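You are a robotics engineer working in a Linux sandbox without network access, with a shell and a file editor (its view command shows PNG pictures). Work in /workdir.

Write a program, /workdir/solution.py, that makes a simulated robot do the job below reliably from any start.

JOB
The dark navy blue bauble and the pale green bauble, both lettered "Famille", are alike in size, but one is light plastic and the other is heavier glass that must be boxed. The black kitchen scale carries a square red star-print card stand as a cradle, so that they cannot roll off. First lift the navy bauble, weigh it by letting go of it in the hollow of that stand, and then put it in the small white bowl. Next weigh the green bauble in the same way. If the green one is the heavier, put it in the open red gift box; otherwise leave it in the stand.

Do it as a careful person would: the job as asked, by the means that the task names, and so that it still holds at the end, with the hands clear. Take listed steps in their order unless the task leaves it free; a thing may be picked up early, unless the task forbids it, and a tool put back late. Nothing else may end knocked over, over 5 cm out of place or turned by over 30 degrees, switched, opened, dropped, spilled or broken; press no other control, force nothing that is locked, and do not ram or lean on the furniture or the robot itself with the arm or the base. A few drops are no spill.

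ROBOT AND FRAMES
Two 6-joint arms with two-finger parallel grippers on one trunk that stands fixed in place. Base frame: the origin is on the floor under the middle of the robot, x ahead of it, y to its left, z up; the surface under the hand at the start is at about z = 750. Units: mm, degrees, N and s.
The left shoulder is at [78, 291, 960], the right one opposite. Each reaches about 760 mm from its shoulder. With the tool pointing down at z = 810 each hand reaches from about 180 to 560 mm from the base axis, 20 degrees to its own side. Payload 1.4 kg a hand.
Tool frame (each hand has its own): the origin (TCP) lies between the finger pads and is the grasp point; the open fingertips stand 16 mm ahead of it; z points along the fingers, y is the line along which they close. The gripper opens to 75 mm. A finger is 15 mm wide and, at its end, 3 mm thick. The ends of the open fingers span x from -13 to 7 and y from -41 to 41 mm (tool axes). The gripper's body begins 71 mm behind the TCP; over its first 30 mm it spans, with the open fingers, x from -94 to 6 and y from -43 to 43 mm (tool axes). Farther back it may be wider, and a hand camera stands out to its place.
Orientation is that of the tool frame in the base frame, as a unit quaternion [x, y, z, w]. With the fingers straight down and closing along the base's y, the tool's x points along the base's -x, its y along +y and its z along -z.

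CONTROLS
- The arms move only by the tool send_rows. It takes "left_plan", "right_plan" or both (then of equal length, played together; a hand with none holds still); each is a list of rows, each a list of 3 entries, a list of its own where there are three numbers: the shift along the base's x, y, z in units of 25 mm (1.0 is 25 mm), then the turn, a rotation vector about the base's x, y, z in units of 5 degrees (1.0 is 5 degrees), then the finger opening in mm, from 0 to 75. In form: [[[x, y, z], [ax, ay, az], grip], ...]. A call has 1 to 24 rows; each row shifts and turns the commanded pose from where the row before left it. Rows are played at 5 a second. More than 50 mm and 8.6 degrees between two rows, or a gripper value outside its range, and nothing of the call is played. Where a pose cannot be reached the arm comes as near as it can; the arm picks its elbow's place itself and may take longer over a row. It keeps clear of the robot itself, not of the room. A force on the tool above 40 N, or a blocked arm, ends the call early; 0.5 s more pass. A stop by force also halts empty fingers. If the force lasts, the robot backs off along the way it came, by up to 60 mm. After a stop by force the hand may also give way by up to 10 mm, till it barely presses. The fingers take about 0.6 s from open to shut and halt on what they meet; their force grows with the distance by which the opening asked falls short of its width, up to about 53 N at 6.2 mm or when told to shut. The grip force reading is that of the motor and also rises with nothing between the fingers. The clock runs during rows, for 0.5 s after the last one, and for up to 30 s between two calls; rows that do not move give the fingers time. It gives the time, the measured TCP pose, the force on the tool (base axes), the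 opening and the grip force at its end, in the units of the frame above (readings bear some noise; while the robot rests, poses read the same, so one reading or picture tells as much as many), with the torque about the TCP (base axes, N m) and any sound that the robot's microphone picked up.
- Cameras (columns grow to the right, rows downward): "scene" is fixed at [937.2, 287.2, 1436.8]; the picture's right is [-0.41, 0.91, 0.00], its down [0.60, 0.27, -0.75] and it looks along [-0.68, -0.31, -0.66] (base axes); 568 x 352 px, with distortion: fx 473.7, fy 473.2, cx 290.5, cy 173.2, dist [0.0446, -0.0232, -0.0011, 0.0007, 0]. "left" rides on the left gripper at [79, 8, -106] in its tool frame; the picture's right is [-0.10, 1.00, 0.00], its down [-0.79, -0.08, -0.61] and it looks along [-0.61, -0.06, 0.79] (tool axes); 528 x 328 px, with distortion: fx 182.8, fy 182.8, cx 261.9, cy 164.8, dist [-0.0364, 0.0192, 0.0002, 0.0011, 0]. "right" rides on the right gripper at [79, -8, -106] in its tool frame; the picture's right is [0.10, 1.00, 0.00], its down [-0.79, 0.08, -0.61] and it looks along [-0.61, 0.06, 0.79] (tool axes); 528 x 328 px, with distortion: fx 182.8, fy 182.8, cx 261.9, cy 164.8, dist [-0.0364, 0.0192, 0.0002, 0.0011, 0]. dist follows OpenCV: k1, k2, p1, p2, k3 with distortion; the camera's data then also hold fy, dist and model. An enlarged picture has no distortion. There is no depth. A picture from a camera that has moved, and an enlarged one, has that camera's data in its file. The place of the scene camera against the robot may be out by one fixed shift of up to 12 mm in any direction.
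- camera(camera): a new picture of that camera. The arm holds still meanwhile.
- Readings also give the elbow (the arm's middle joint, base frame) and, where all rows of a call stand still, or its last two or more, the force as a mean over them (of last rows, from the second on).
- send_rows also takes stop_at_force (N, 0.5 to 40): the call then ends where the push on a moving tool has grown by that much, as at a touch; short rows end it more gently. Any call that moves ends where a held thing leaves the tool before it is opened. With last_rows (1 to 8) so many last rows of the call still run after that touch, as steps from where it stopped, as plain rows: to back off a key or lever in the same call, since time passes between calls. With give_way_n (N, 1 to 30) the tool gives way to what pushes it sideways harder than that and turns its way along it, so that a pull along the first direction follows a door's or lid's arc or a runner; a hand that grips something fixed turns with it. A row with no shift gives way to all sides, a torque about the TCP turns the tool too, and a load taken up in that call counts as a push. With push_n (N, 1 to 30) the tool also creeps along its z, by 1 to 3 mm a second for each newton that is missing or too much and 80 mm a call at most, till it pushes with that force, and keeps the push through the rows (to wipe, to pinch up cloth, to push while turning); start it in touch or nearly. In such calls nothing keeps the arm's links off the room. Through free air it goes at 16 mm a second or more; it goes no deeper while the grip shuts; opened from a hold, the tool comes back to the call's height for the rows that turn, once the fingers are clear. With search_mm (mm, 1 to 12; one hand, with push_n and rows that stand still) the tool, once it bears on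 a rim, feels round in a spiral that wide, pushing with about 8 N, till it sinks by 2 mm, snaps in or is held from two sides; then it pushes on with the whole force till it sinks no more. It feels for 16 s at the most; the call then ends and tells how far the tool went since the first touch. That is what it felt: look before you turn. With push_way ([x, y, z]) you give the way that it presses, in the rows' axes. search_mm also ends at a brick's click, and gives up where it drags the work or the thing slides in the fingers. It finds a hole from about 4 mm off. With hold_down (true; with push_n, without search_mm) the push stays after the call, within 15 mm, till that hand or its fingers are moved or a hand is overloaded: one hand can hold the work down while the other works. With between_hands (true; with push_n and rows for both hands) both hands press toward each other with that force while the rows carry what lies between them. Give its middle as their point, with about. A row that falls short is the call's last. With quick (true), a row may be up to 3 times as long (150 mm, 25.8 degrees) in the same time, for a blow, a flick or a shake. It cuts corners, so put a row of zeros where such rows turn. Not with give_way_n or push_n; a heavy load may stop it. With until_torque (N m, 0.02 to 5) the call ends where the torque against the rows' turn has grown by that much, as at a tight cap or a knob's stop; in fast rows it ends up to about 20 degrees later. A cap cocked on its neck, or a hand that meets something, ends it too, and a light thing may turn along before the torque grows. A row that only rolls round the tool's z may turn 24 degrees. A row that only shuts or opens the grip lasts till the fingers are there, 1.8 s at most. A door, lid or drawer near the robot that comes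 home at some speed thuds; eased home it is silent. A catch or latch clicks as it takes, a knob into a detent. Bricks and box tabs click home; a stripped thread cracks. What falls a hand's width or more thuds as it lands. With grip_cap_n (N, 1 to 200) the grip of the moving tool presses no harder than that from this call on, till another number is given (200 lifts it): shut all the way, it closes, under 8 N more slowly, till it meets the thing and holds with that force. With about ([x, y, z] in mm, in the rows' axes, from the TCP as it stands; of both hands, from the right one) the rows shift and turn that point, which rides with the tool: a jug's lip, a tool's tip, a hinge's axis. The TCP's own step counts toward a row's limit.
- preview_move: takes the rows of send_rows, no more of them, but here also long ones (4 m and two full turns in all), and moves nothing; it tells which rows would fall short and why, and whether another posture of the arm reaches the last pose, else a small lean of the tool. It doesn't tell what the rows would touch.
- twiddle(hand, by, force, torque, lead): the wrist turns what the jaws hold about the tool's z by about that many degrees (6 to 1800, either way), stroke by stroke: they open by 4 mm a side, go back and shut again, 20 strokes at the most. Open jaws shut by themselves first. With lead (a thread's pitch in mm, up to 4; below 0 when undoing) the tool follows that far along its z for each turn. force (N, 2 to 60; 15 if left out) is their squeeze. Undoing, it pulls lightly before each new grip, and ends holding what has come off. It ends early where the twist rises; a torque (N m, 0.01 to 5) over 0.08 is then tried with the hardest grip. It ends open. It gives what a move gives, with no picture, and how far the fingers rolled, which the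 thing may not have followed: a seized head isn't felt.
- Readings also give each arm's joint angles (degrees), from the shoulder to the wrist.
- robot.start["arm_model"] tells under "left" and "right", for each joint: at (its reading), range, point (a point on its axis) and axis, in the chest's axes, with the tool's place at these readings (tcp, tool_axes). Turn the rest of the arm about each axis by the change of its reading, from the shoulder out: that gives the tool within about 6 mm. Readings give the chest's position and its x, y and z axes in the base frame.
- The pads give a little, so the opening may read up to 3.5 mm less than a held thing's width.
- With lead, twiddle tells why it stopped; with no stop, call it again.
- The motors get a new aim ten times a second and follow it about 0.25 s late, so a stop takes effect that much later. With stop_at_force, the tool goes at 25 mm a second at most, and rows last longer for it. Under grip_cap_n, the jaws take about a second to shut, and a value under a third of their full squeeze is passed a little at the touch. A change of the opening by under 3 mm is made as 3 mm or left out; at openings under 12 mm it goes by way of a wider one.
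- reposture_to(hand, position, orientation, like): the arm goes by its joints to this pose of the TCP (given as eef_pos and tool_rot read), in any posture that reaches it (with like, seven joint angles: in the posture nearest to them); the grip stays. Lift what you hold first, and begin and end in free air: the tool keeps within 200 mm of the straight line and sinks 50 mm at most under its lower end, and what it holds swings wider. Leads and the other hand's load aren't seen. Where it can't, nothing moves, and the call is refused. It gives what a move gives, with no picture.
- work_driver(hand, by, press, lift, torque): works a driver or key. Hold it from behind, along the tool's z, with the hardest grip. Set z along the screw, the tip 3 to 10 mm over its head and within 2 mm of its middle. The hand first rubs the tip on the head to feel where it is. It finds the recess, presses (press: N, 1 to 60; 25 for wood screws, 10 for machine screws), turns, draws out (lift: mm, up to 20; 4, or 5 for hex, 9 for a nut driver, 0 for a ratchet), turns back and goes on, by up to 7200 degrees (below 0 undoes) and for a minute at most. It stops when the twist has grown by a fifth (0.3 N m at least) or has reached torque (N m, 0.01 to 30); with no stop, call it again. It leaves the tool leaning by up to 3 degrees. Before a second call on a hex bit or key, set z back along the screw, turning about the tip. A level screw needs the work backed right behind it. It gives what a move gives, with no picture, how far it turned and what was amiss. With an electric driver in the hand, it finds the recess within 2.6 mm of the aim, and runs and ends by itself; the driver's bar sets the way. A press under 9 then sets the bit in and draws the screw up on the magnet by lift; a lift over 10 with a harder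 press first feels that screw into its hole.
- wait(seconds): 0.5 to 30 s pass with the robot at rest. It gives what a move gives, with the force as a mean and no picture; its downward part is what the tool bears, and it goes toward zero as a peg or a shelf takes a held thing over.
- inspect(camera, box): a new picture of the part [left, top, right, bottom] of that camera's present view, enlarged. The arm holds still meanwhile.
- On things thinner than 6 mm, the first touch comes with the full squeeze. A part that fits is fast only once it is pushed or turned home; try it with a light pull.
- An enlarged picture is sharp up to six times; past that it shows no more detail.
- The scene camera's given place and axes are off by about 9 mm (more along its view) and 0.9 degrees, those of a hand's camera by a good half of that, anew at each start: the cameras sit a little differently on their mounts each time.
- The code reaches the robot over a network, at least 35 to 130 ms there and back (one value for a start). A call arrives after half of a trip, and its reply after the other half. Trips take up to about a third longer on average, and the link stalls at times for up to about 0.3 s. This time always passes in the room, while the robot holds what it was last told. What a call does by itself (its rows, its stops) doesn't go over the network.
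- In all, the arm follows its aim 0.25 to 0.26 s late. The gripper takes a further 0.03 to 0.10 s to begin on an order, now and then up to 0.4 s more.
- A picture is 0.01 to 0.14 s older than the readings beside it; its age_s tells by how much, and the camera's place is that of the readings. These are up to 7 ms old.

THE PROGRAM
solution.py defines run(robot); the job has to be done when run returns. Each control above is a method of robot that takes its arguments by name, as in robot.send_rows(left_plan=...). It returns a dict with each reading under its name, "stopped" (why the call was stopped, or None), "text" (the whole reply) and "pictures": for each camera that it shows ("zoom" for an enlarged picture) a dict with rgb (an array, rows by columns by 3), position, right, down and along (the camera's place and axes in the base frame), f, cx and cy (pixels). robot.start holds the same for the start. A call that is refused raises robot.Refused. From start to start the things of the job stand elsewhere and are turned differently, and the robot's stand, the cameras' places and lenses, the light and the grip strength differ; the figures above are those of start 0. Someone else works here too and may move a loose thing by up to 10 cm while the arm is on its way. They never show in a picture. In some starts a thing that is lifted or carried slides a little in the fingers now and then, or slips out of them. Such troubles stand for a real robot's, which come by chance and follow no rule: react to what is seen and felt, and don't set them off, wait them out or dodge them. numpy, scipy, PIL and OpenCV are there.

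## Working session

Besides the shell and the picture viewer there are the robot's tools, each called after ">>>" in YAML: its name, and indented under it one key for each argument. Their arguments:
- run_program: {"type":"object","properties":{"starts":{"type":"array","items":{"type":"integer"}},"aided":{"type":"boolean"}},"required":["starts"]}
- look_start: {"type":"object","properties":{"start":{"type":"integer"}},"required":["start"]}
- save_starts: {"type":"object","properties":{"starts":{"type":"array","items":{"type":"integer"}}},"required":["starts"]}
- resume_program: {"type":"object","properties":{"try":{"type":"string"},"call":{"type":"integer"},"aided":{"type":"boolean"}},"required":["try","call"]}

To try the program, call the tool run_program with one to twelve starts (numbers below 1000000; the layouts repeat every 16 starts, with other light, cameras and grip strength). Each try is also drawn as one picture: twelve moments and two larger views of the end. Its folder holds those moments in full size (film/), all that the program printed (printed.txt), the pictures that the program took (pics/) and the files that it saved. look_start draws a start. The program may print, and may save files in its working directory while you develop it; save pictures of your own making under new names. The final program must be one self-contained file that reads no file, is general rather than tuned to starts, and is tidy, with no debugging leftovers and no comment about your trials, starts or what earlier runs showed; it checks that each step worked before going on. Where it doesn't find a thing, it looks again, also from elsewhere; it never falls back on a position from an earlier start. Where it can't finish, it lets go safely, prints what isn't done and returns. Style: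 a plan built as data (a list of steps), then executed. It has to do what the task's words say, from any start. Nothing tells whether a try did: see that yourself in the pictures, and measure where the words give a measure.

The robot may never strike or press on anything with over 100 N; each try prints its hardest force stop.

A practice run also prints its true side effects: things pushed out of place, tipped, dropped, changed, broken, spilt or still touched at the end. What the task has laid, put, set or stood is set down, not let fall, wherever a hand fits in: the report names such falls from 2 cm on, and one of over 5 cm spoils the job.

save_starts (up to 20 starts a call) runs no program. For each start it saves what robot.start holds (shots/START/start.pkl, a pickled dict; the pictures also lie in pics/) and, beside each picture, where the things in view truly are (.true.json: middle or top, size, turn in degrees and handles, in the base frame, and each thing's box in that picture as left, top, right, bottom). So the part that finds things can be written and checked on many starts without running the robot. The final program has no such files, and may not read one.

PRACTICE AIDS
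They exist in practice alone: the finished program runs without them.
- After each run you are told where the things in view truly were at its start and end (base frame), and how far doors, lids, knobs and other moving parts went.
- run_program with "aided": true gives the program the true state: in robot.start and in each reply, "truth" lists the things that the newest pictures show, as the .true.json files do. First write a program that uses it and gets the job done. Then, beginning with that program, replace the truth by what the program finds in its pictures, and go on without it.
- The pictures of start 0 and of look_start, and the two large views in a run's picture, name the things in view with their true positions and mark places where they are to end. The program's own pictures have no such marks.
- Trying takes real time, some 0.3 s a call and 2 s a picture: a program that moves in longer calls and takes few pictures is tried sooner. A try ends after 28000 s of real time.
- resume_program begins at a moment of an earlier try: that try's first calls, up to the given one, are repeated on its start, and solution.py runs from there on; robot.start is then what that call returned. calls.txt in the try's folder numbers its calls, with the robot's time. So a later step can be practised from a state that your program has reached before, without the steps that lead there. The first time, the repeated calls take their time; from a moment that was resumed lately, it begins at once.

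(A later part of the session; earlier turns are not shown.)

View /workdir/dev/m1.png

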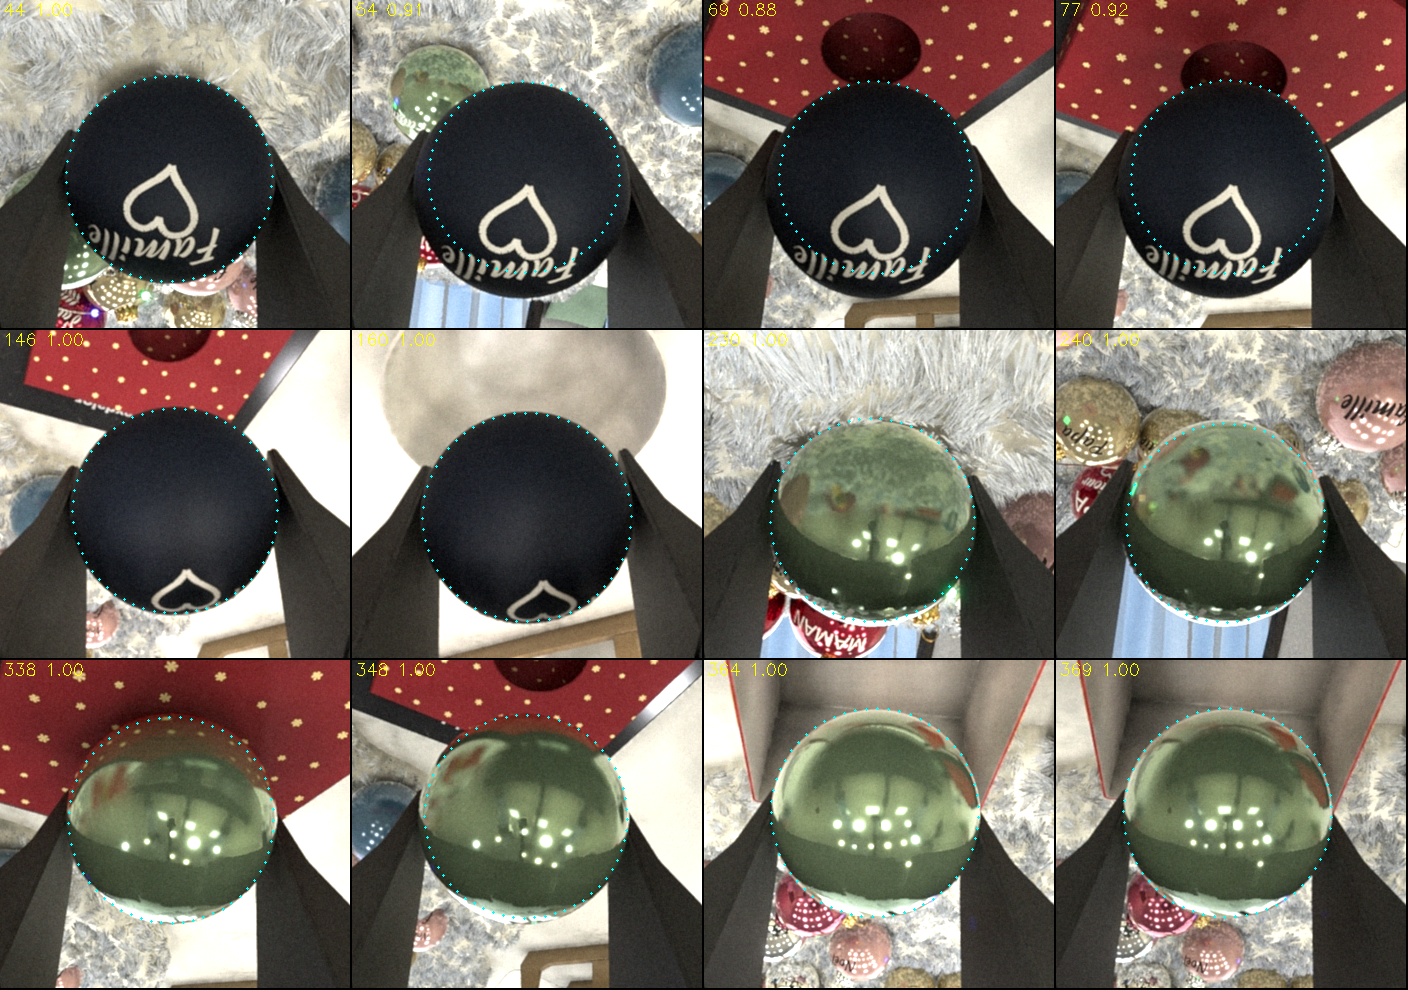

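```bash
cd /workdir && wc -l dev/sol.py && sed -n 1,420p dev/sol.py
```

```text
1068 dev/sol.py
"""Weigh the navy and the green bauble in the stand on the scale, and put each where it belongs.

The scene camera tells roughly where things are. The hand cameras then measure each thing against
the fingers, or against the bauble in them, because the arms' own readings are not exact enough.
Lengths are in mm and angles in degrees; places are in the base frame unless said otherwise.
"""
import re
from dataclasses import dataclass
from typing import Callable

import cv2
import numpy as np
from scipy.ndimage import gaussian_filter1d
from scipy.spatial.transform import Rotation

TABLE = 750.0
WORK_AREA = ((170.0, -340.0), (780.0, 440.0))
TRAVEL_HEIGHT = 905.0
RADIUS = 30.0
UP = np.array([0.0, 0.0, 1.0])


class Setback(Exception):
    """A step did not work out, and may be tried again."""


# ---------------------------------------------------------------- geometry

def length(v):
    return float(np.linalg.norm(v))


def unit(v):
    return v / np.maximum(np.linalg.norm(v, axis=-1, keepdims=True), 1e-9)


def ramp(x, zero, one):
    """0 at `zero`, 1 at `one`, straight in between and flat beyond."""
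    return np.clip((x - zero) / (one - zero), 0.0, 1.0)


def wrapped(degrees):
    return (degrees + 180.0) % 360.0 - 180.0


def bearing(v):
    return float(np.degrees(np.arctan2(v[1], v[0])))


def yawed(degrees):
    return Rotation.from_euler("z", degrees, degrees=True).as_matrix()


def circle(count, radius=1.0):
    a = np.arange(count) * 2 * np.pi / count
    return radius * np.column_stack([np.cos(a), np.sin(a), np.zeros(count)])


def lattice(xs, ys, zs):
    return np.stack(np.meshgrid(xs, ys, zs, indexing="ij"), -1).reshape(-1, 3).astype(float)


def across(rays):
    """Two unit vectors square to each ray and to each other."""
    first = unit(np.cross(rays, [0.31, 0.95, 0.05]))
    return first, np.cross(unit(rays), first)


@dataclass(frozen=True)
class Pose:
    at: np.ndarray
    axes: np.ndarray

    def to_base(self, points):
        return self.at + np.asarray(points) @ self.axes.T

    def to_local(self, points):
        return (np.asarray(points) - self.at) @ self.axes

    def shifted(self, by):
        return Pose(self.at + by, self.axes)

    @property
    def yaw(self):
        return bearing(self.axes[:, 0])


# ---------------------------------------------------------------- pictures

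def white_of(picture):
    """The colour that white has in this camera, green being 1."""
    rgb = picture["rgb"].reshape(-1, 3).astype(float)
    rgb = rgb[rgb.max(1) < 250]
    white = np.median(rgb[rgb.min(1) >= np.percentile(rgb.min(1), 85)], axis=0)
    return white / white[1]


class View:
    """A picture that is read at points of the base frame."""

    def __init__(self, picture, white, shift=0.0):
        self.picture = picture
        self.eye = np.asarray(picture["position"], float) + shift
        self.axes = np.array([picture["right"], picture["down"], picture["along"]], float)
        self.rgb = cv2.GaussianBlur((picture["rgb"] / white).astype(np.float32), (0, 0), 0.7)
        soft = np.log(cv2.GaussianBlur(self.rgb, (0, 0), 1.2) + 6)
        self.warm = soft[..., 0] - soft[..., 1]
        self.cool = soft[..., 2] - soft[..., 1]
        self.red = ramp(self.warm, 0.3, 0.55)
        self.light = soft.mean(2) - np.percentile(soft.mean(2), 97)
        self.rough = cv2.blur(np.abs(cv2.Laplacian(soft.mean(2), cv2.CV_32F)), (3, 3))
        self.hidden = np.zeros(self.light.shape, np.uint8)
        self.size = np.array(self.light.shape[::-1])

    def project(self, points):
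        local = ((points - self.eye) @ self.axes.T).astype(np.float32)
        depth = np.maximum(local[..., 2], 1.0)
        x, y = np.clip(local[..., 0] / depth, -3, 3), np.clip(local[..., 1] / depth, -3, 3)
        pic = self.picture
        if "dist" in pic:
            k1, k2, p1, p2 = (float(k) for k in pic["dist"][:4])
            r2 = np.minimum(x * x + y * y, 3.2)
            gain = 1 + r2 * (k1 + k2 * r2)
            x, y = (x * gain + 2 * p1 * x * y + p2 * (r2 + 2 * x * x),
                    y * gain + 2 * p2 * x * y + p1 * (r2 + 2 * y * y))
        return np.stack([pic["cx"] + pic["f"] * x, pic["cy"] + pic.get("fy", pic["f"]) * y], -1)

    def read(self, layer, points):
        """The layer's values at the points; NaN where they are out of sight."""
        layer = layer.astype(np.float32)
        layer[self.hidden > 0] = np.nan
        pixels = self.project(points).reshape(-1, 2).astype(np.float32)
        count = len(pixels)
        pixels = np.pad(pixels, ((0, -count % 1024), (0, 0))).reshape(-1, 1024, 2)
        values = cv2.remap(layer, pixels, None, cv2.INTER_LINEAR, borderValue=(np.nan,) * 4)
        return values.reshape((-1,) + layer.shape[2:])[:count].reshape(points.shape[:-1] + layer.shape[2:])

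    def share(self, layer, points, weights=1.0):
        """Mean of a layer over each row of points; what is out of sight counts half, as zero."""
        values = self.read(layer, points)
        weights = np.broadcast_to(weights, values.shape)
        total = (weights * np.where(np.isfinite(values), 1.0, 0.5)).sum(-1)
        return (weights * np.nan_to_num(values)).sum(-1) / np.maximum(total, 1e-6)

    def box_around(self, point, half):
        """The part of the picture within `half` mm of the point, as inspect takes it."""
        pixels = min(half * self.picture["f"] / length(point - self.eye) + 8, 140)
        middle = np.clip(self.project(point), pixels, self.size - pixels)
        return [int(edge) for edge in (*(middle - pixels), *(middle + pixels))]

    def hide(self, points):
        """Leave out the part of the picture that the points span."""
        cv2.fillConvexPoly(self.hidden, cv2.convexHull(np.round(self.project(points)).astype(np.int32)), 1)

    def hide_bauble(self, centre):
        first, second = across(centre - self.eye)
        ring = circle(24, RADIUS + 3.5)
        self.hide(centre + ring[:, :1] * first + ring[:, 1:2] * second)

    def hide_hand(self, tool, gap):
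        inner, outer = gap / 2 - 1.5, gap / 2 + 2
        finger = np.array([(9, inner, 18), (9, outer + 3, 18), (-9, inner, 18), (9, outer + 13, -20),
                           (9, outer + 30, -50), (-75, inner, -45), (9, inner, -60)])
        for part in (finger, finger * [1, -1, 1], lattice((-96, 9), (-75, 75), (-46, -100))):
            self.hide(tool.to_base(part))


# ---------------------------------------------------------------- things
#
# A thing tells how well a picture suits it at given places (likeness), where its outline runs
# (outline: points and outward normals), and what an outline looks like (edge: from colours
# along the normals).

def slope(profiles, step):
    """Change of the colours over 1 mm along each normal."""
    return np.gradient(gaussian_filter1d(profiles, 0.35 / step, axis=1), step, axis=1)


def segment(start, end, outward, eye, spacing=3.0):
    count = max(2, int(length(end - start) / spacing))
    points = start + np.linspace(0.06, 0.94, count)[:, None] * (end - start)
    normals = unit(np.cross(end - start, points - eye))
    return points, normals * np.sign(normals @ outward)[:, None]


def joined(parts):
    return tuple(np.concatenate(column) for column in zip(*parts))


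class Thing:
    yaws = (0.0,)
    turns = (0.0, 0.0, 0.0)
    least_likeness = 0.3
    least_support = 0.5
    spacing = 6.0
    extent = 90.0

    def shows(self, view, pose):
        """Whether more than the outline speaks for the thing being there."""
        return True


class Holder(Thing):
    """Takes a bauble. The heights are those of the bauble's middle over the holder's origin."""
    stages = ()         # heights at which the hand is lined up on the way in
    release = 0.0       # the height at which it lets go
    clear_view = 0.0    # from this height up, the holder hides nothing of the held bauble
    rest = 0.0          # the height at which the bauble lies
    room = (0.0, 0.0)   # how far from there, sideways and up, it still counts as inside
    opening = 75.0      # how far the fingers may open inside

    def headings(self, pose):
        """The headings with which the fingers fit in; None for any."""
        return None

    def contains(self, pose, centre):
        offset = pose.to_local(centre) - self.rest * UP
        return length(offset[:2]) < self.room[0] and abs(offset[2]) < self.room[1]


class Bauble(Thing):
    heights = (TABLE + 52.0,)
    extent = 45.0

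    def __init__(self, name):
        self.name = name

    def likeness(self, view, centres, yaw):
        first, second = across(centres - view.eye)

        def disc(rings):
            flat = np.concatenate(rings)
            return centres[:, None] + flat[:, :1] * first[:, None] + flat[:, 1:2] * second[:, None]

        colour = self.colour(view)
        inside = view.share(colour, disc([circle(6, 8), circle(12, 17), circle(18, 24)]))
        return inside - view.share(colour, disc([circle(24, 39)]))

    def shows(self, view, pose):
        return self.likeness(view, pose.at[None], 0.0)[0] >= self.least_likeness

    def outline(self, pose, eye):
        ray = pose.at - eye
        first, second = across(ray)
        lean = RADIUS / length(ray)
        ring = circle(120)
        normals = np.sqrt(1 - lean ** 2) * (ring[:, :1] * first + ring[:, 1:2] * second) - lean * unit(ray)
        return pose.at + RADIUS * normals, normals


class NavyBauble(Bauble):
    def colour(self, view):
        hue = ramp(view.cool, 0.06, 0.13) * ramp(view.warm, -0.19, -0.13) * ramp(view.warm, 0.08, 0.0)
        return hue * ramp(view.light, -0.8, -1.15)

    def edge(self, profiles, step):
        change = slope(profiles, step)
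        level = profiles.mean(2) + 12
        return np.maximum(change.mean(2), 0) / level * 6 + np.maximum(change[..., 0] - change[..., 2], 0) / level * 8


class GreenBauble(Bauble):
    def colour(self, view):
        return ramp(view.warm, -0.02, -0.07) * ramp(view.warm, -0.5, -0.35) * ramp(view.cool, -0.03, -0.1)

    def edge(self, profiles, step):
        change = slope(profiles, step)
        level = profiles.mean(2) + 20
        greyer = np.maximum(change[..., 0] + change[..., 2] - 2 * change[..., 1], 0)
        return (np.abs(change.mean(2)) * 5 + greyer * 7) / level


class RedBlock(Holder):
    """A square block; its origin is the middle of its top."""
    yaws = tuple(np.arange(-45.0, 45.0, 15.0))
    turns = (3.0, 3.0, 10.0)
    spacing = 8.0
    SIDES = np.array([[1.0, 0, 0], [0, 1.0, 0], [-1.0, 0, 0], [0, -1.0, 0]])

    def edge(self, profiles, step):
        excess = profiles[..., 0] - profiles[..., 1]
        redness = np.nan_to_num(excess / (profiles[..., 0] + profiles[..., 1] + 20))
        beyond = np.minimum(np.arange(profiles.shape[1]) + round(2.5 / step), profiles.shape[1] - 1)
        return np.maximum(-slope(excess, step), 0) / 10 * ramp(redness[:, beyond], 0.3, 0.18)

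    def rim(self, half, z, count):
        along = np.linspace(-0.8, 0.8, count)[:, None] * half
        return np.array([half * side + along * np.cross(UP, side) + z * UP for side in self.SIDES])

    def faces_seen(self, local_eyes):
        return local_eyes @ self.SIDES.T - self.half

    def wall_outline(self, pose, eye):
        """The lower and upright edges of the red walls that face the eye."""
        seen = self.faces_seen(pose.to_local(eye)) > 3
        parts = []
        for i in np.flatnonzero(seen):
            side, along = self.SIDES[i], np.cross(UP, self.SIDES[i])
            ends = [self.half * (side + sign * along) for sign in (-1, 1)]
            foot = -self.depth * UP
            parts.append(segment(*pose.to_base([ends[0] + foot, ends[1] + foot]), pose.axes @ -UP, eye))
            for end, sign in zip(ends, (-1, 1)):
                if not seen[(i + sign) % 4]:
                    parts.append(segment(*pose.to_base([end, end + foot]), pose.axes @ (sign * along), eye))
        return parts, seen

    def top_edge(self, pose, eye, i, half, sign):
        side, along = self.SIDES[i], np.cross(UP, self.SIDES[i])
        ends = pose.to_base([half * (side - along), half * (side + along)])
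        return segment(*ends, pose.axes @ (sign * side), eye)


class Stand(RedBlock):
    name = "red card stand"
    half, depth = 54.5, 21.0
    heights = (TABLE + 41.0,)
    stages, release, clear_view = (56.0, 40.0, 31.0), 29.0, 35.0
    rest, room = 24.0, (10.0, 14.0)

    def likeness(self, view, centres, yaw):
        def share(layer, points):
            return view.share(layer, centres[:, None] + points.reshape(-1, 3) @ yawed(yaw).T)

        top = share(view.red, np.concatenate([self.rim(48, 0, 5), self.rim(34, 0, 3)], 1))
        plate = (1 - view.red) * ramp(view.light, -0.25, -0.7)
        return top * share(plate, self.rim(72, -19, 5))

    def outline(self, pose, eye):
        parts, seen = self.wall_outline(pose, eye)
        return joined(parts + [self.top_edge(pose, eye, i, self.half, 1) for i in np.flatnonzero(~seen)])


class GiftBox(RedBlock):
    name = "gift box"
    half, depth = 50.5, 72.0
    heights = (TABLE + 72.0,)
    stages, release, clear_view = (46.0, 12.0, -10.0), -28.0, 40.0
    rest, room, opening = -40.0, (45.0, 30.0), 65.0

    def headings(self, pose):
        return [pose.yaw + turn for turn in (0, 90, 180, 270)]

    def likeness(self, view, centres, yaw):
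        turn = yawed(yaw)

        def share(layer, points, weights=1.0):
            return view.share(layer, centres[:, None] + points.reshape(-1, 3) @ turn.T, weights)

        walls = np.concatenate([self.rim(self.half, z, 4) for z in (-10, -34, -58)], 1)
        facing = np.repeat(np.maximum(self.faces_seen((view.eye - centres) @ turn), 0), walls.shape[1], 1)
        lining = ramp(np.hypot(view.warm - 0.05, view.cool), 0.22, 0.12) * ramp(view.light, -1.9, -1.4) \
            * ramp(view.rough, 0.08, 0.04)
        opening = share(lining, np.concatenate([self.rim(41, 0, 4), self.rim(20, 0, 2)], 1))
        paper = np.maximum(view.red, ramp(view.cool, -0.3, -0.5))
        before = share(view.red, self.rim(66, -72, 12), facing)
        return share(paper, walls, facing) * opening - 0.7 * before

    def outline(self, pose, eye):
        parts, _ = self.wall_outline(pose, eye)
        return joined(parts + [self.top_edge(pose, eye, i, self.half - 1.2, -1) for i in range(4)])


class Bowl(Holder):
    """Its origin is the middle of its rim."""
    name = "white bowl"
    rim = 49.2
    heights = (TABLE + 48.5,)
    turns = (3.0, 3.0, 0.0)
    spacing = 3.0
    least_likeness = 0.2
    stages, release, clear_view = (46.0, 14.0), -5.0, 10.0
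    rest, room, opening = -14.5, (32.0, 20.0), 67.0

    def likeness(self, view, centres, yaw):
        grey = np.log(view.rgb.mean(2) + 10)
        china = ramp(view.light, -1.2, -0.8) * ramp(np.hypot(view.warm, view.cool), 0.2, 0.12) \
            * ramp(view.rough, 0.05, 0.025)
        plain = view.share(china, centres[:, None] + np.concatenate([circle(4, 15), circle(8, 34)]))
        kept = plain > 0.4
        score = np.zeros(len(centres))
        if kept.any():
            outward = circle(32)
            ring = centres[kept][:, None] + self.rim * outward

            def step(direction):
                change = view.read(grey, ring + 2 * direction) - view.read(grey, ring - 2 * direction)
                return ramp(np.abs(np.nan_to_num(change)), 0.0, 0.07)

            score[kept] = plain[kept] * (step(outward) - step(np.cross(UP, outward))).mean(1)
        return score

    def outline(self, pose, eye):
        outward = circle(120) @ pose.axes.T
        points = pose.at + self.rim * outward
        normals = unit(np.cross(np.cross(pose.axes[:, 2], outward), points - eye))
        return points, normals * np.sign((normals * outward).sum(1))[:, None]

    def edge(self, profiles, step):
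        change = slope(profiles, step).mean(2) / (profiles.mean(2) + 10)
        return np.maximum(change, -0.3 * change) * 30


class Display(Thing):
    """The scale's pale green display; its long side is x."""
    name = "scale's display"
    half = np.array([30.0, 12.5, 0.0])
    heights = (TABLE + 23.0,)
    yaws = tuple(np.arange(0.0, 180.0, 15.0))
    turns = (3.0, 3.0, 10.0)
    spacing = 4.0
    extent = 45.0

    def likeness(self, view, centres, yaw):
        def share(layer, points):
            return view.share(layer, centres[:, None] + points @ yawed(yaw).T)

        lit = ramp(view.warm, -0.015, -0.05) * ramp(view.warm, -0.25, -0.18) * ramp(view.cool, 0.0, -0.025) \
            * ramp(view.light, -1.3, -0.9)
        margin = np.concatenate([lattice((-26, 26), (-7, 0, 7), [0]), lattice((-16, 0, 16), (-9, 9), [0])])
        around = np.concatenate([lattice((-37, 37), (-7, 7), [0]), lattice((-22, 0, 22), (-19, 19), [0])])
```

```bash
cd /workdir && sed -n 420,1000p dev/sol.py
```

```text
        around = np.concatenate([lattice((-37, 37), (-7, 7), [0]), lattice((-22, 0, 22), (-19, 19), [0])])
        return share(lit, margin) * share(ramp(view.light, -0.6, -1.1) * (1 - view.red), around)

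    def outline(self, pose, eye):
        corners = pose.to_base(self.half * [[1, 1, 0], [-1, 1, 0], [-1, -1, 0], [1, -1, 0]])
        return joined([segment(a, b, a + b - 2 * pose.at, eye, 1.5) for a, b in zip(corners, np.roll(corners, 1, 0))])

    def edge(self, profiles, step):
        return np.maximum(-slope(profiles[..., 1], step), 0) / 25


class Fingers(Thing):
    """The fingers as their own hand's camera sees them; the origin is the TCP."""
    BACK = np.array([0.0, 6.0, 12.0, 20.0, 30.0])
    THICK = np.array([2.8, 3.9, 4.9, 6.2, 8.6])
    FLARE = np.array([0.1, 0.5, 0.6, 1.3, 1.9])

    def __init__(self, gap):
        self.gap = gap

    def ridges(self, side):
        """The outer edge of the straight side and the inner edge of the slanted side."""
        z = 16 - self.BACK
        outer = np.column_stack([np.full(len(z), 6.5), side * (self.gap / 2 + self.THICK), z])
        inner = np.column_stack([-6.5 - self.BACK, side * (self.gap / 2 + self.FLARE), z])
        return outer, inner

    def outline(self, pose, eye):
        parts = []
        for side in (-1, 1):
            outer, inner = (pose.to_base(ridge) for ridge in self.ridges(side))
            outward = side * pose.axes[:, 1]
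            for ridge, way in ((outer, outward), (inner, -outward)):
                parts += [segment(a, b, way, eye, 1.5) for a, b in zip(ridge, ridge[1:])]
            corner = pose.to_base([6.5, side * self.gap / 2, 16])
            parts.append(segment(corner, outer[0], pose.axes[:, 2], eye, 0.3))
            parts.append(segment(corner, inner[0], -outward, eye, 2.0))
        return joined(parts)

    def edge(self, profiles, step):
        return np.maximum(slope(profiles, step).mean(2), 0) / 12


# ---------------------------------------------------------------- finding things

def edge_table(view, thing, pose, reach):
    """Edge strength (0 to 1) along the normals of the outline that is in sight."""
    points, normals = thing.outline(pose, view.eye)
    step = max(0.25, 0.5 * length(pose.at - view.eye) / view.picture["f"])
    offsets = np.arange(-int(reach / step), int(reach / step) + 1) * step
    profiles = view.read(view.rgb, points[:, None] + offsets[:, None] * normals[:, None])
    with np.errstate(invalid="ignore"):
        strength = thing.edge(profiles, step)
    seen = np.isfinite(strength[:, len(offsets) // 2])
    strength = np.nan_to_num(strength)
    strength = strength / (1 + strength)
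    lever = np.cross(points - pose.at, normals) * np.radians(1)
    return strength[seen], offsets, np.hstack([normals, lever])[seen], seen.mean()


def fit(view, thing, start, reach=12.0, slack=25.0):
    """Lay the thing's outline on the picture's edges. Gives the pose and the share borne out."""
    random = np.random.default_rng(0)
    spread = np.maximum([slack] * 3 + list(thing.turns), 1e-3)
    change = np.zeros(6)

    def posed():
        return Pose(start.at + change[:3], Rotation.from_rotvec(change[3:], degrees=True).as_matrix() @ start.axes)

    for span in (reach, reach / 2, 3.0, 3.0):
        strength, offsets, lines, in_sight = edge_table(view, thing, posed(), span + 3)
        if in_sight < 0.3:
            return start, 0.0
        rows, step = np.arange(len(lines)), offsets[1] - offsets[0]
        scatter = np.linalg.cholesky(np.linalg.inv(lines.T @ lines / len(lines) + np.diag((span / spread) ** 2 / 4)))
        best = np.zeros(6)
        for width in span * np.array([0.35, 0.25, 0.15, 0.1, 0.06, 0.04, 0.02]):
            table = gaussian_filter1d(strength, max(0.5 * width / step, 0.5), axis=1)
            trials = best + width * random.standard_normal((600, 6)) @ scatter.T
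            columns = np.round((trials @ lines.T - offsets[0]) / step).astype(int)
            score = np.where((columns >= 0) & (columns < len(offsets)),
                             table[rows, np.clip(columns, 0, len(offsets) - 1)], 0).mean(1)
            score -= 0.003 * (((change + trials) / spread) ** 2).sum(1)
            best = trials[np.argsort(score)[-12:]].mean(0)
        change += best
    strength, offsets, _, _ = edge_table(view, thing, posed(), 4.0)
    close = np.abs(offsets) <= max(0.8, offsets[1] - offsets[0])
    return posed(), float((strength[:, close].max(1) > 0.25).mean()) if len(strength) else 0.0


def search(view, thing, low, high):
    """Rough poses of the thing between two corners of the table, the likeliest first."""
    centres = lattice(*(np.arange(a, b, thing.spacing) for a, b in zip(low, high)), thing.heights)
    pixels = view.project(centres)
    centres = centres[((pixels >= 0) & (pixels < view.size)).all(1)]
    if not len(centres):
        return []
    scores = np.array([thing.likeness(view, centres, yaw) for yaw in thing.yaws])
    score, turn = scores.max(0), scores.argmax(0)
    found = []
    while len(found) < 3 and score.max() > 0:
        i = score.argmax()
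        found.append((Pose(centres[i], yawed(thing.yaws[turn[i]])), score[i]))
        score[np.linalg.norm(centres - centres[i], axis=1) < 50] = 0
    return found


def identify(view, thing, low, high):
    """The thing's pose if it shows between two corners of the table, else None."""
    for rough, likeness in search(view, thing, low, high):
        if likeness >= thing.least_likeness:
            pose, support = fit(view, thing, fit(view, thing, rough, 14.0)[0], 5.0)
            if support >= thing.least_support and length(pose.at - rough.at) < 60:
                return pose
    return None


NAVY, GREEN = NavyBauble("navy bauble"), GreenBauble("green bauble")
STAND, BOX, BOWL, DISPLAY = Stand(), GiftBox(), Bowl(), Display()


# ---------------------------------------------------------------- reading the scale

CHARACTERS = "0123456789g"
FONT = """
..+###+.. ...###... ..+###+.. ..+###+.. ....+##+. .#######. ..+###+.. +#######+ ..+###+.. ..+###+.. ..###++#+
.+#####+. .+####... .+######. .+######. ....###+. .###++++. .+#####+. +#######+ .###+###. .######+. .###+###+
.##+.+##. .#++##... .##+..##+ .##...##. ...+###+. .##...... .##+..#+. ......##. .##...##. +##..+##. .##...##+
.##...##. ...+##... .++...##+ ......##. ..+#+##+. .##...... .##...... .....+#+. .##...##. +##...##. +##...##+
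+##...##+ ...+##... .....+##. .....+##. ..##.##+. .######.. +##.+++.. ....+##.. .##+.+##. +##...##+ +##...##+
+##...##+ ...+##... ....+##+. ...+###.. .+#+.##+. .#######. +######+. ....##+.. ..#####.. +##+.+##+ +##...##+
+##...##+ ...+##... ...+##+.. ...+###+. +#+..##+. .++..+##+ +##+.+##. ...+##... .+##+##+. .#######+ .##+.+##+
+##...##+ ...+##... ..+##+... ......##+ ##+.+##+. ......##+ +##...##+ ...##+... +##...##+ ..+#++##+ .+######+
.##...##. ...+##... .+##+.... .++...##+ ######### ......##+ +##...##+ ...##.... +#+...##+ ......##. ..+++.##+
.##+.+##. ...+##... .##+..... +##...##+ +++++##++ +##..+##+ .##+..##. ..+##.... +##...##+ .##..+##. .++...##.
.+#####+. .#######+ +#######+ .#######. .....##+. .######+. .+#####+. ..+#+.... .###+###. .######+. .###+###.
..+###+.. +#######+ +#######+ ..+###+.. .....+#+. ..+###+.. ..+###+.. ..+#+.... ..+###+.. ..+###+.. ..+###+..
"""
GLYPHS = [cv2.resize(np.float32([[".+#".index(dot) for dot in row] for row in glyph]), (27, 36))
          for glyph in zip(*(line.split() for line in FONT.strip().splitlines()))]


def read_word(ink, columns):
    """The characters in these columns of the ink picture, with ? for each doubtful one."""
    rows = np.flatnonzero((ink[:, columns] > 0.5).sum(1) >= 4)
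    if len(rows) < 30:
        return "?"
    height = rows[-1] - rows[0] + 1
    width = columns[-1] - columns[0] + 1 + 0.11 * height
    count = max(1, round(width / (0.78 * height)))
    word = ""
    for i in range(count):
        middle = ((columns[0] + columns[-1] + width * ((2 * i + 1) / count - 1)) / 2, (rows[0] + rows[-1]) / 2)
        cell = cv2.getRectSubPix(ink, (round(height * 33 / 36), round(height * 40 / 36)), middle)
        cell = cv2.resize(cell, (33, 40), interpolation=cv2.INTER_AREA)
        scores = np.array([cv2.matchTemplate(cell, glyph, cv2.TM_CCOEFF_NORMED).max() for glyph in GLYPHS])
        second, best = np.sort(scores)[-2:]
        word += CHARACTERS[scores.argmax()] if best > 0.78 and best - second > 0.03 else "?"
    return word


def read_grams(view, display):
    """The grams that the display shows, or None where they cannot be made out."""
    xs, ys = np.arange(-28.5, 28.6, 0.25), np.arange(11.25, -11.3, -0.25)
    grey = view.read(view.rgb[..., 1], display.to_base(lattice(xs, ys, [0]))).reshape(len(xs), -1).T
    if not np.isfinite(grey).all():
        return None
    grey = cv2.GaussianBlur(np.pad(grey, 25, "edge"), (0, 0), 0.8)
    dark = cv2.morphologyEx(grey, cv2.MORPH_BLACKHAT, np.ones((25, 25), np.uint8))[25:-25, 25:-25]
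    nearby = cv2.blur(cv2.dilate(dark, np.ones((15, 15), np.uint8)), (7, 7))
    for turns in (0, 2):
        ink = np.rot90(dark / np.maximum(nearby, 0.45 * dark.max() + 1), turns).astype(np.float32, order="C")
        columns = np.flatnonzero((ink > 0.5).sum(0) >= 4)
        if len(columns) > 1:
            number, unit_sign = (read_word(ink, word) for word in np.split(columns, [np.diff(columns).argmax() + 1]))
            if re.fullmatch(r"\d+", number) and unit_sign == "g":
                return int(number)
    return None


# ---------------------------------------------------------------- the hands

OPEN, SHUT = 75.0, 0.0
GRIP_FORCE = 7.0
HELD_GAP = (55.0, 62.5)
HOLD = np.array([-2.0, 0.0, 5.0])               # the middle of a held bauble, in the tool frame
CAMERA = np.array([79.0, 0.0, -106.0])          # in the tool frame, as is the wrist
WRIST = np.array([-44.0, 0.0, -166.0])
EASY_SPAN, FULL_SPAN = 480.0, 510.0             # shoulder to wrist; a straight arm is unsteady
MOUNT_CLEARANCE = 195.0                         # the least x at which a hand camera clears the robot's mount
LEAD = ([-10, -10, -12], [10, 10, 16])          # how far the command may lie off the tool
TILTS = range(14, 55, 2)
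TURNS = (0, 15, -15, 30, -30, 45, -45, 60, -60, 90, -90, 120, -120, 150, -150)
WORK_BOX, FINGER_BOX = [88, 8, 440, 226], [160, 90, 368, 220]


def leaning(heading, tilt):
    """Tool axes: the fingers point down and `tilt` toward `heading`, and close along a level line."""
    return Rotation.from_euler("ZY", [heading, -tilt], degrees=True).as_matrix() @ np.diag([-1.0, 1.0, -1.0])


def over(point, axes):
    """The tool's pose at travelling height from which its camera sees the point past the fingers."""
    ahead = point - 25 * axes[:, 0]
    return Pose(ahead + axes[:, 2] * min((TRAVEL_HEIGHT - ahead[2]) / axes[2, 2], -100.0), axes)


class Hand:
    def __init__(self, robot, side):
        self.robot, self.side = robot, side
        self.note(robot.start)
        pivot = robot.start["arm_model"][side]["point"][0]
        self.shoulder = np.add(robot.start["chest position"], [pivot[0], pivot[1], 0.0])
        self.home = Pose(self.shoulder * [1.0, 1.1, 1.0] + [220.0, 0.0, 20.0], leaning(0, 0))
        self.aim, self.opening = self.tool, OPEN
        self.white, self.eye_shift = white_of(robot.start["pictures"][side]), np.zeros(3)
        self.bauble, self.grasp, self.taken_at = None, HOLD, None

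    def note(self, reply):
        axes = Rotation.from_quat(reply[f"{self.side}_tool_rot"]).as_matrix()
        self.tool = Pose(np.array(reply[f"{self.side}_eef_pos"], float), axes)
        self.gap = reply[f"{self.side}_finger_gap"]

    @property
    def heading(self):
        return wrapped(bearing(self.aim.axes[:, 1]) - 90)

    @property
    def load(self):
        """The middle of the bauble in the fingers."""
        return self.tool.to_base(self.grasp)

    def stretch(self, point):
        return length((point - self.shoulder)[:2])

    def span(self, tool):
        """How far the wrist's first joint lies from the shoulder's hinge with the tool at this pose."""
        wrist = tool.to_base(WRIST) - self.shoulder
        outward = unit(wrist * [1, 1, 0])
        lean = unit((tool.axes[:, 2] @ outward) * outward + tool.axes[2, 2] * UP)
        return length(wrist - 74 * lean - 20 * outward)

    # moving

    def row(self, start, goal, part=1.0):
        turn = Rotation.from_matrix(goal.axes @ start.axes.T).as_rotvec(degrees=True)
        return [((goal.at - start.at) * part / 25).tolist(), (turn * part / 5).tolist(), self.opening]

    def send(self, rows, **options):
        for first in range(0, len(rows), 24):
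            reply = self.robot.send_rows(**{f"{self.side}_plan": rows[first:first + 24]}, **options)
            self.note(reply)
            trouble = reply["stopped"]
            if self.bauble and self.gap < HELD_GAP[0] - 5:
                trouble, self.bauble = f"the {self.bauble.name} has left the fingers", None
            if trouble:
                if reply["stopped"] or first + 24 < len(rows):
                    self.aim = self.tool
                raise Setback(trouble)

    def move(self, goal, pace=20.0):
        """Command a straight way to the pose, easing in and out, at about `pace` mm a row."""
        start, self.aim = self.aim, goal
        shift, turn, _ = self.row(start, goal)
        count = int(max(length(shift) * 25 / pace, length(turn))) + 2
        parts = np.diff(-np.cos(np.linspace(0, np.pi, count + 1))) / 2
        self.send([self.row(start, goal, part) for part in (*parts, 0.0)])

    def glide(self, shift):
        """Shift the tool a short way, making up for the joints' friction as the readings show it."""
        start = self.tool.at
        legs = int(length(shift) / 16) + 1
        for leg in range(1, legs + 5):
            point = start + shift * min(leg / legs, 1)
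            if leg > legs and length(point - self.tool.at) < 1.3:
                break
            self.move(Pose(point + np.clip(self.aim.at - self.tool.at, *LEAD), self.aim.axes), pace=8.0)

    def fingers(self, opening):
        self.opening = opening
        self.send([self.row(self.aim, self.aim)] * (6 if opening == SHUT else 3), grip_cap_n=GRIP_FORCE)

    def rise(self):
        """Come straight up out of the work and back to travelling height."""
        if self.bauble is None and self.opening == SHUT:
            self.fingers(HELD_GAP[1] + 2)
        if self.tool.at[2] < TRAVEL_HEIGHT - 65:
            self.glide(48 * UP)
        if self.bauble is None:
            self.opening = OPEN
        missing = TRAVEL_HEIGHT - self.aim.at[2]
        if missing > 1:
            self.move(self.aim.shifted(self.aim.axes[:, 2] * missing / self.aim.axes[2, 2]), pace=15.0)

    def travel(self, goal):
        self.rise()
        if length(goal.at - self.aim.at) > 1 or length(goal.axes - self.aim.axes) > 0.01:
            self.move(goal)

    def reaches(self, *poses):
        rows = [self.row(start, goal) for start, goal in zip((self.aim,) + poses, poses)]
        return "fall short" not in self.robot.preview_move(**{f"{self.side}_plan": rows})["text"]

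    def posture(self, point, wanted, headings=None):
        """Tool axes for holding a bauble at the point, or None if it is out of reach.

        The best have little tilt (which keeps the camera high), a bent elbow and the wanted heading.
        """
        options = []
        for heading in headings or [wanted + turn for turn in TURNS]:
            for tilt in TILTS if abs(wrapped(heading - bearing(point - self.shoulder))) < 110 else ():
                axes = leaning(heading, tilt)
                way = over(point, axes), Pose(point - axes @ HOLD, axes)
                span = max(map(self.span, way))
                if span < FULL_SPAN and way[1].to_base(CAMERA)[0] > MOUNT_CLEARANCE:
                    cost = tilt + 1.5 * max(tilt - 36, 0) + 0.6 * max(span - EASY_SPAN, 0)
                    options.append((cost + 0.4 * abs(wrapped(heading - wanted)), way))
        options.sort(key=lambda option: option[0])
        return next((way[1].axes for _, way in options[:30] if self.reaches(*way)), None)

    def look_over(self, place):
        """Bring the camera over the place, or as near to it as is easy."""
        reach = (place - self.shoulder) * [1, 1, 0]
        point = place - unit(reach) * max(0.0, length(reach) - 570)
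        point[0] = max(point[0], MOUNT_CLEARANCE + 15)
        axes = self.posture(point, self.heading if self.bauble else bearing(reach))
        if axes is not None:
            self.travel(over(point, axes))
        return axes is not None

    # seeing

    def picture(self, box=None):
        if box is None:
            return self.robot.camera(camera=self.side)["pictures"][self.side]
        return self.robot.inspect(camera=self.side, box=box)["pictures"]["zoom"]

    def look(self, box=None, past_load=True):
        view = View(self.picture(box), self.white, self.tool.axes @ self.eye_shift)
        view.hide_hand(self.tool, self.gap)
        if self.bauble and past_load:
            view.hide_bauble(self.load)
        return view

    def calibrate(self):
        """Find how the camera sits on its mount from where it sees the fingers."""
        best = 0.6
        for heading in (0, 25, -25):
            self.travel(Pose(self.home.at, leaning(heading, 0)))
            if heading == 0:
                self.white = white_of(self.picture())
            fingers, support = fit(View(self.picture(FINGER_BOX), self.white), Fingers(self.gap), self.tool, 14.0, 10.0)
            if support > best:
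                best, self.eye_shift = support, -self.tool.to_local(fingers.at)
            if support > 0.85:
                break

    def check_grasp(self):
        """Measure where the bauble sits in the fingers now, if it shows well enough."""
        view = self.look(FINGER_BOX, past_load=False)
        pose, support = fit(view, self.bauble, Pose(self.load, np.eye(3)), 9.0, 10.0)
        grasp = self.tool.to_local(pose.at)
        if support > 0.88 and abs(grasp[1]) < 3.5 and length(grasp - HOLD) < 20:
            self.grasp = grasp


# ---------------------------------------------------------------- the job

PICK_STAGES = (55.0, 22.0, 0.0)
SWEEP = lattice((300, 450, 590), (-220, -60, 100, 280), [TABLE + 45])
READING_SPOTS = lattice((-40, -80, 0), (0, -50, 50), [0])
ATTEMPTS = 6


class Job:
    def __init__(self, robot):
        self.robot = robot
        self.hands = [Hand(robot, "right"), Hand(robot, "left")]
        self.white = white_of(robot.start["pictures"]["scene"])
        self.seen = {}          # where each thing was last seen
        self.headings = {}      # the heading at which the fingers should clear each bauble's cap
        self.lying_in = {}      # the holder that each bauble was last seen in
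        self.grams = {}

    # finding

    def use(self, hand):
        """Get the other hand out of this one's way."""
        for other in self.hands:
            if other is not hand:
                other.travel(other.home)
        return hand

    def hand_for(self, *points):
        """The hand that holds a bauble, else the right one unless the left is much nearer."""
        right, left = self.hands
        for hand in self.hands:
            if hand.bauble:
                return hand
        right_stretch, left_stretch = (max(hand.stretch(point) for point in points) for hand in self.hands)
        return self.use(left if left_stretch < right_stretch - 100 else right)

    def survey(self, thing):
        """Rough places of the thing as the scene camera sees it, the likeliest first."""
        self.use(next((hand for hand in self.hands if hand.bauble), None))
        view = View(self.robot.camera(camera="scene")["pictures"]["scene"], self.white)
        ranked = [(likeness * (0.2 + fit(view, thing, pose, slack=10.0)[1]), pose.at)
                  for pose, likeness in search(view, thing, *WORK_AREA) if likeness > thing.least_likeness / 2]
        return [place for _, place in sorted(ranked, key=lambda entry: -entry[0])]

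    def places(self, thing):
        """Places to look for the thing at: where it was, where the scene camera sees it, everywhere."""
        if thing in self.seen:
            yield self.seen[thing].at
        yield from self.survey(thing)
        yield from SWEEP

    def spot(self, hand, thing, place):
        """Look for the thing around a place with the hand's camera."""
        low, high = np.clip([place[:2] - 150, place[:2] + 150], *WORK_AREA)
        view = hand.look()
        pose = identify(view, thing, low, high)
        if pose:
            exact, support = fit(hand.look(view.box_around(pose.at, thing.extent)), thing, pose, 6.0)
            self.seen[thing] = pose = exact if support >= thing.least_support else pose
        return pose

    def find(self, thing, *also_reach):
        for place in self.places(thing):
            hand = self.hand_for(place, *also_reach)
            if hand.look_over(place) and self.spot(hand, thing, place):
                return self.seen[thing]
        raise Setback(f"the {thing.name} is nowhere to be seen")

    def track(self, hand, thing):
        """Measure the thing afresh from close by."""
        view, last = hand.look(WORK_BOX), self.seen[thing]
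        pose, support = fit(view, thing, last, 9.0)
        if support < thing.least_support or length(pose.at - last.at) > 25 or not thing.shows(view, pose):
            raise Setback(f"the {thing.name} is not where it was")
        self.seen[thing] = pose
        return pose

    def line_up(self, hand, thing, posture):
        """Hover over the thing in the posture for working at it, following it if it has been moved."""
        for _ in range(4):
            pose = self.seen[thing]
            axes = posture(pose)
            if axes is None:
                return False
            hand.travel(over(pose.at, axes))
            if not self.spot(hand, thing, pose.at):
                break
            if length(self.seen[thing].at - pose.at) < 18:
                return True
        raise Setback(f"the {thing.name} is not where it was")

    def close_in(self, hand, thing, stages, way):
        """Go through the stages, looking after each move; way(pose, stage) is the shift still to make."""
        for stage in stages:
            for _ in range(4):
                hand.glide(way(self.seen[thing], stage))
                if hand.bauble and stage >= thing.clear_view:
                    hand.check_grasp()
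                miss = length(way(self.track(hand, thing), stage))
                if miss < (2.5 if stage == stages[-1] else 4.0):
                    break
            if miss > 6:
                raise Setback(f"the hand cannot be lined up with the {thing.name}")

    # handling

    def take(self, hand, bauble):
        wanted = self.headings.get(bauble, bearing(self.seen[bauble].at - hand.shoulder))
        if not self.line_up(hand, bauble, lambda pose: hand.posture(pose.at, wanted)):
            raise Setback(f"the {bauble.name} is out of reach")
        self.close_in(hand, bauble, PICK_STAGES,
                      lambda pose, stage: pose.at - hand.tool.to_base(HOLD + stage * UP))
        self.lying_in.pop(bauble, None)
        hand.fingers(SHUT)
        if HELD_GAP[0] < hand.gap < HELD_GAP[1]:
            hand.bauble, hand.grasp, hand.taken_at = bauble, HOLD, hand.tool
            hand.check_grasp()
        if hand.bauble is None or (np.abs(hand.grasp - HOLD) > [6, 4, 7]).any():
            hand.bauble = None
            hand.fingers(OPEN)
            self.headings[bauble] = hand.heading + (45 if hand.heading < wanted + 20 else -90)
            raise Setback(f"the fingers did not close well on the {bauble.name}")
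        del self.seen[bauble]
        hand.rise()
        hand.check_grasp()

    def lay(self, hand, holder):
        """Lay the held bauble in the holder; False if that is out of this hand's reach."""
        def posture(pose):
            return hand.posture(pose.to_base(holder.release * UP), hand.heading, holder.headings(pose))

        def way(pose, stage):
            return yawed(pose.yaw) @ (stage * UP - pose.to_local(hand.load))

        self.find(holder)
        if not self.line_up(hand, holder, posture):
            return False
        self.close_in(hand, holder, holder.stages, way)
        hand.glide(way(self.seen[holder], holder.release))
        bauble, hand.bauble = hand.bauble, None
        self.seen[bauble], self.headings[bauble] = Pose(hand.load, np.eye(3)), hand.heading
        hand.fingers(holder.opening)
        hand.travel(over(self.seen[holder].at, hand.aim.axes))
        if not self.sees_in(hand, bauble, holder):
            raise Setback(f"the {bauble.name} does not lie in the {holder.name}")
        return True

    def sees_in(self, hand, bauble, holder):
        """Whether the hand's camera shows the bauble lying in the holder."""
        self.lying_in.pop(bauble, None)
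        view, pose = hand.look(WORK_BOX), self.seen[holder]
        span = np.arange(-36, 37, 4)
        centres = pose.to_base(lattice(span, span, [holder.rest]))
        likeness = bauble.likeness(view, centres, 0.0)
        if likeness.max() < bauble.least_likeness:
            return False
        rough = Pose(centres[likeness.argmax()], np.eye(3))
        exact, support = fit(view, bauble, rough, 8.0, 10.0)
        self.seen[bauble] = exact if support > 0.8 else rough
        view.hide_bauble(self.seen[bauble].at)
        exact, support = fit(view, holder, pose, 10.0, 10.0)
        if support > holder.least_support and length(exact.at - pose.at) < 25:
            self.seen[holder] = exact
        if holder.contains(self.seen[holder], self.seen[bauble].at):
            self.lying_in[bauble] = holder
        return bauble in self.lying_in

    # the steps of the plan

    def prepare(self):
        for hand in self.hands:
            hand.calibrate()
        for thing in (STAND, BOWL, BOX):
            for place in self.survey(thing)[:1]:
                self.seen[thing] = Pose(place, np.eye(3))

    def put(self, bauble, holder):
        """Bring the bauble from wherever it is into the holder."""
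        if not any(hand.bauble for hand in self.hands):
            goal = next(self.places(holder))
            place = self.find(bauble, goal).at
            if holder in self.seen and holder.contains(self.seen[holder], place):
                self.lying_in[bauble] = holder
                return
            self.take(self.hand_for(place, goal), bauble)
        hand = self.hand_for()
        if not self.lay(hand, holder):
            if holder is not STAND and STAND not in self.lying_in.values():
                self.lay(hand, STAND)
            raise Setback(f"the {holder.name} is out of the {hand.side} hand's reach")

    def confirm(self, bauble, holder):
        """Make sure that the bauble lies in the holder, and put it there again if it does not."""
        place = self.seen[holder].at
        hand = self.hand_for(place)
        if hand.bauble or not (hand.look_over(place) and self.sees_in(hand, bauble, holder)):
            self.put(bauble, holder)

    def weigh(self, bauble):
        """Read the scale with the bauble alone on it, until two readings in a row agree."""
        if self.lying_in.get(bauble) is not STAND:
            self.put(bauble, STAND)
        stand = self.seen[STAND].at
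        hand = min(self.hands, key=lambda each: length(each.tool.at - stand))
        last = None
        for offset in READING_SPOTS:
            if not hand.look_over(stand + offset + 30 * UP):
                continue
            view = hand.look()
            display = identify(view, DISPLAY, stand[:2] - 160, stand[:2] + 160)
            for _ in range(3 if display else 0):
                hand.note(self.robot.wait(seconds=0.8))
                close = hand.look(view.box_around(display.at, DISPLAY.extent))
                grams = read_grams(close, fit(close, DISPLAY, display, 5.0, 10.0)[0])
                if grams and grams == last:
```

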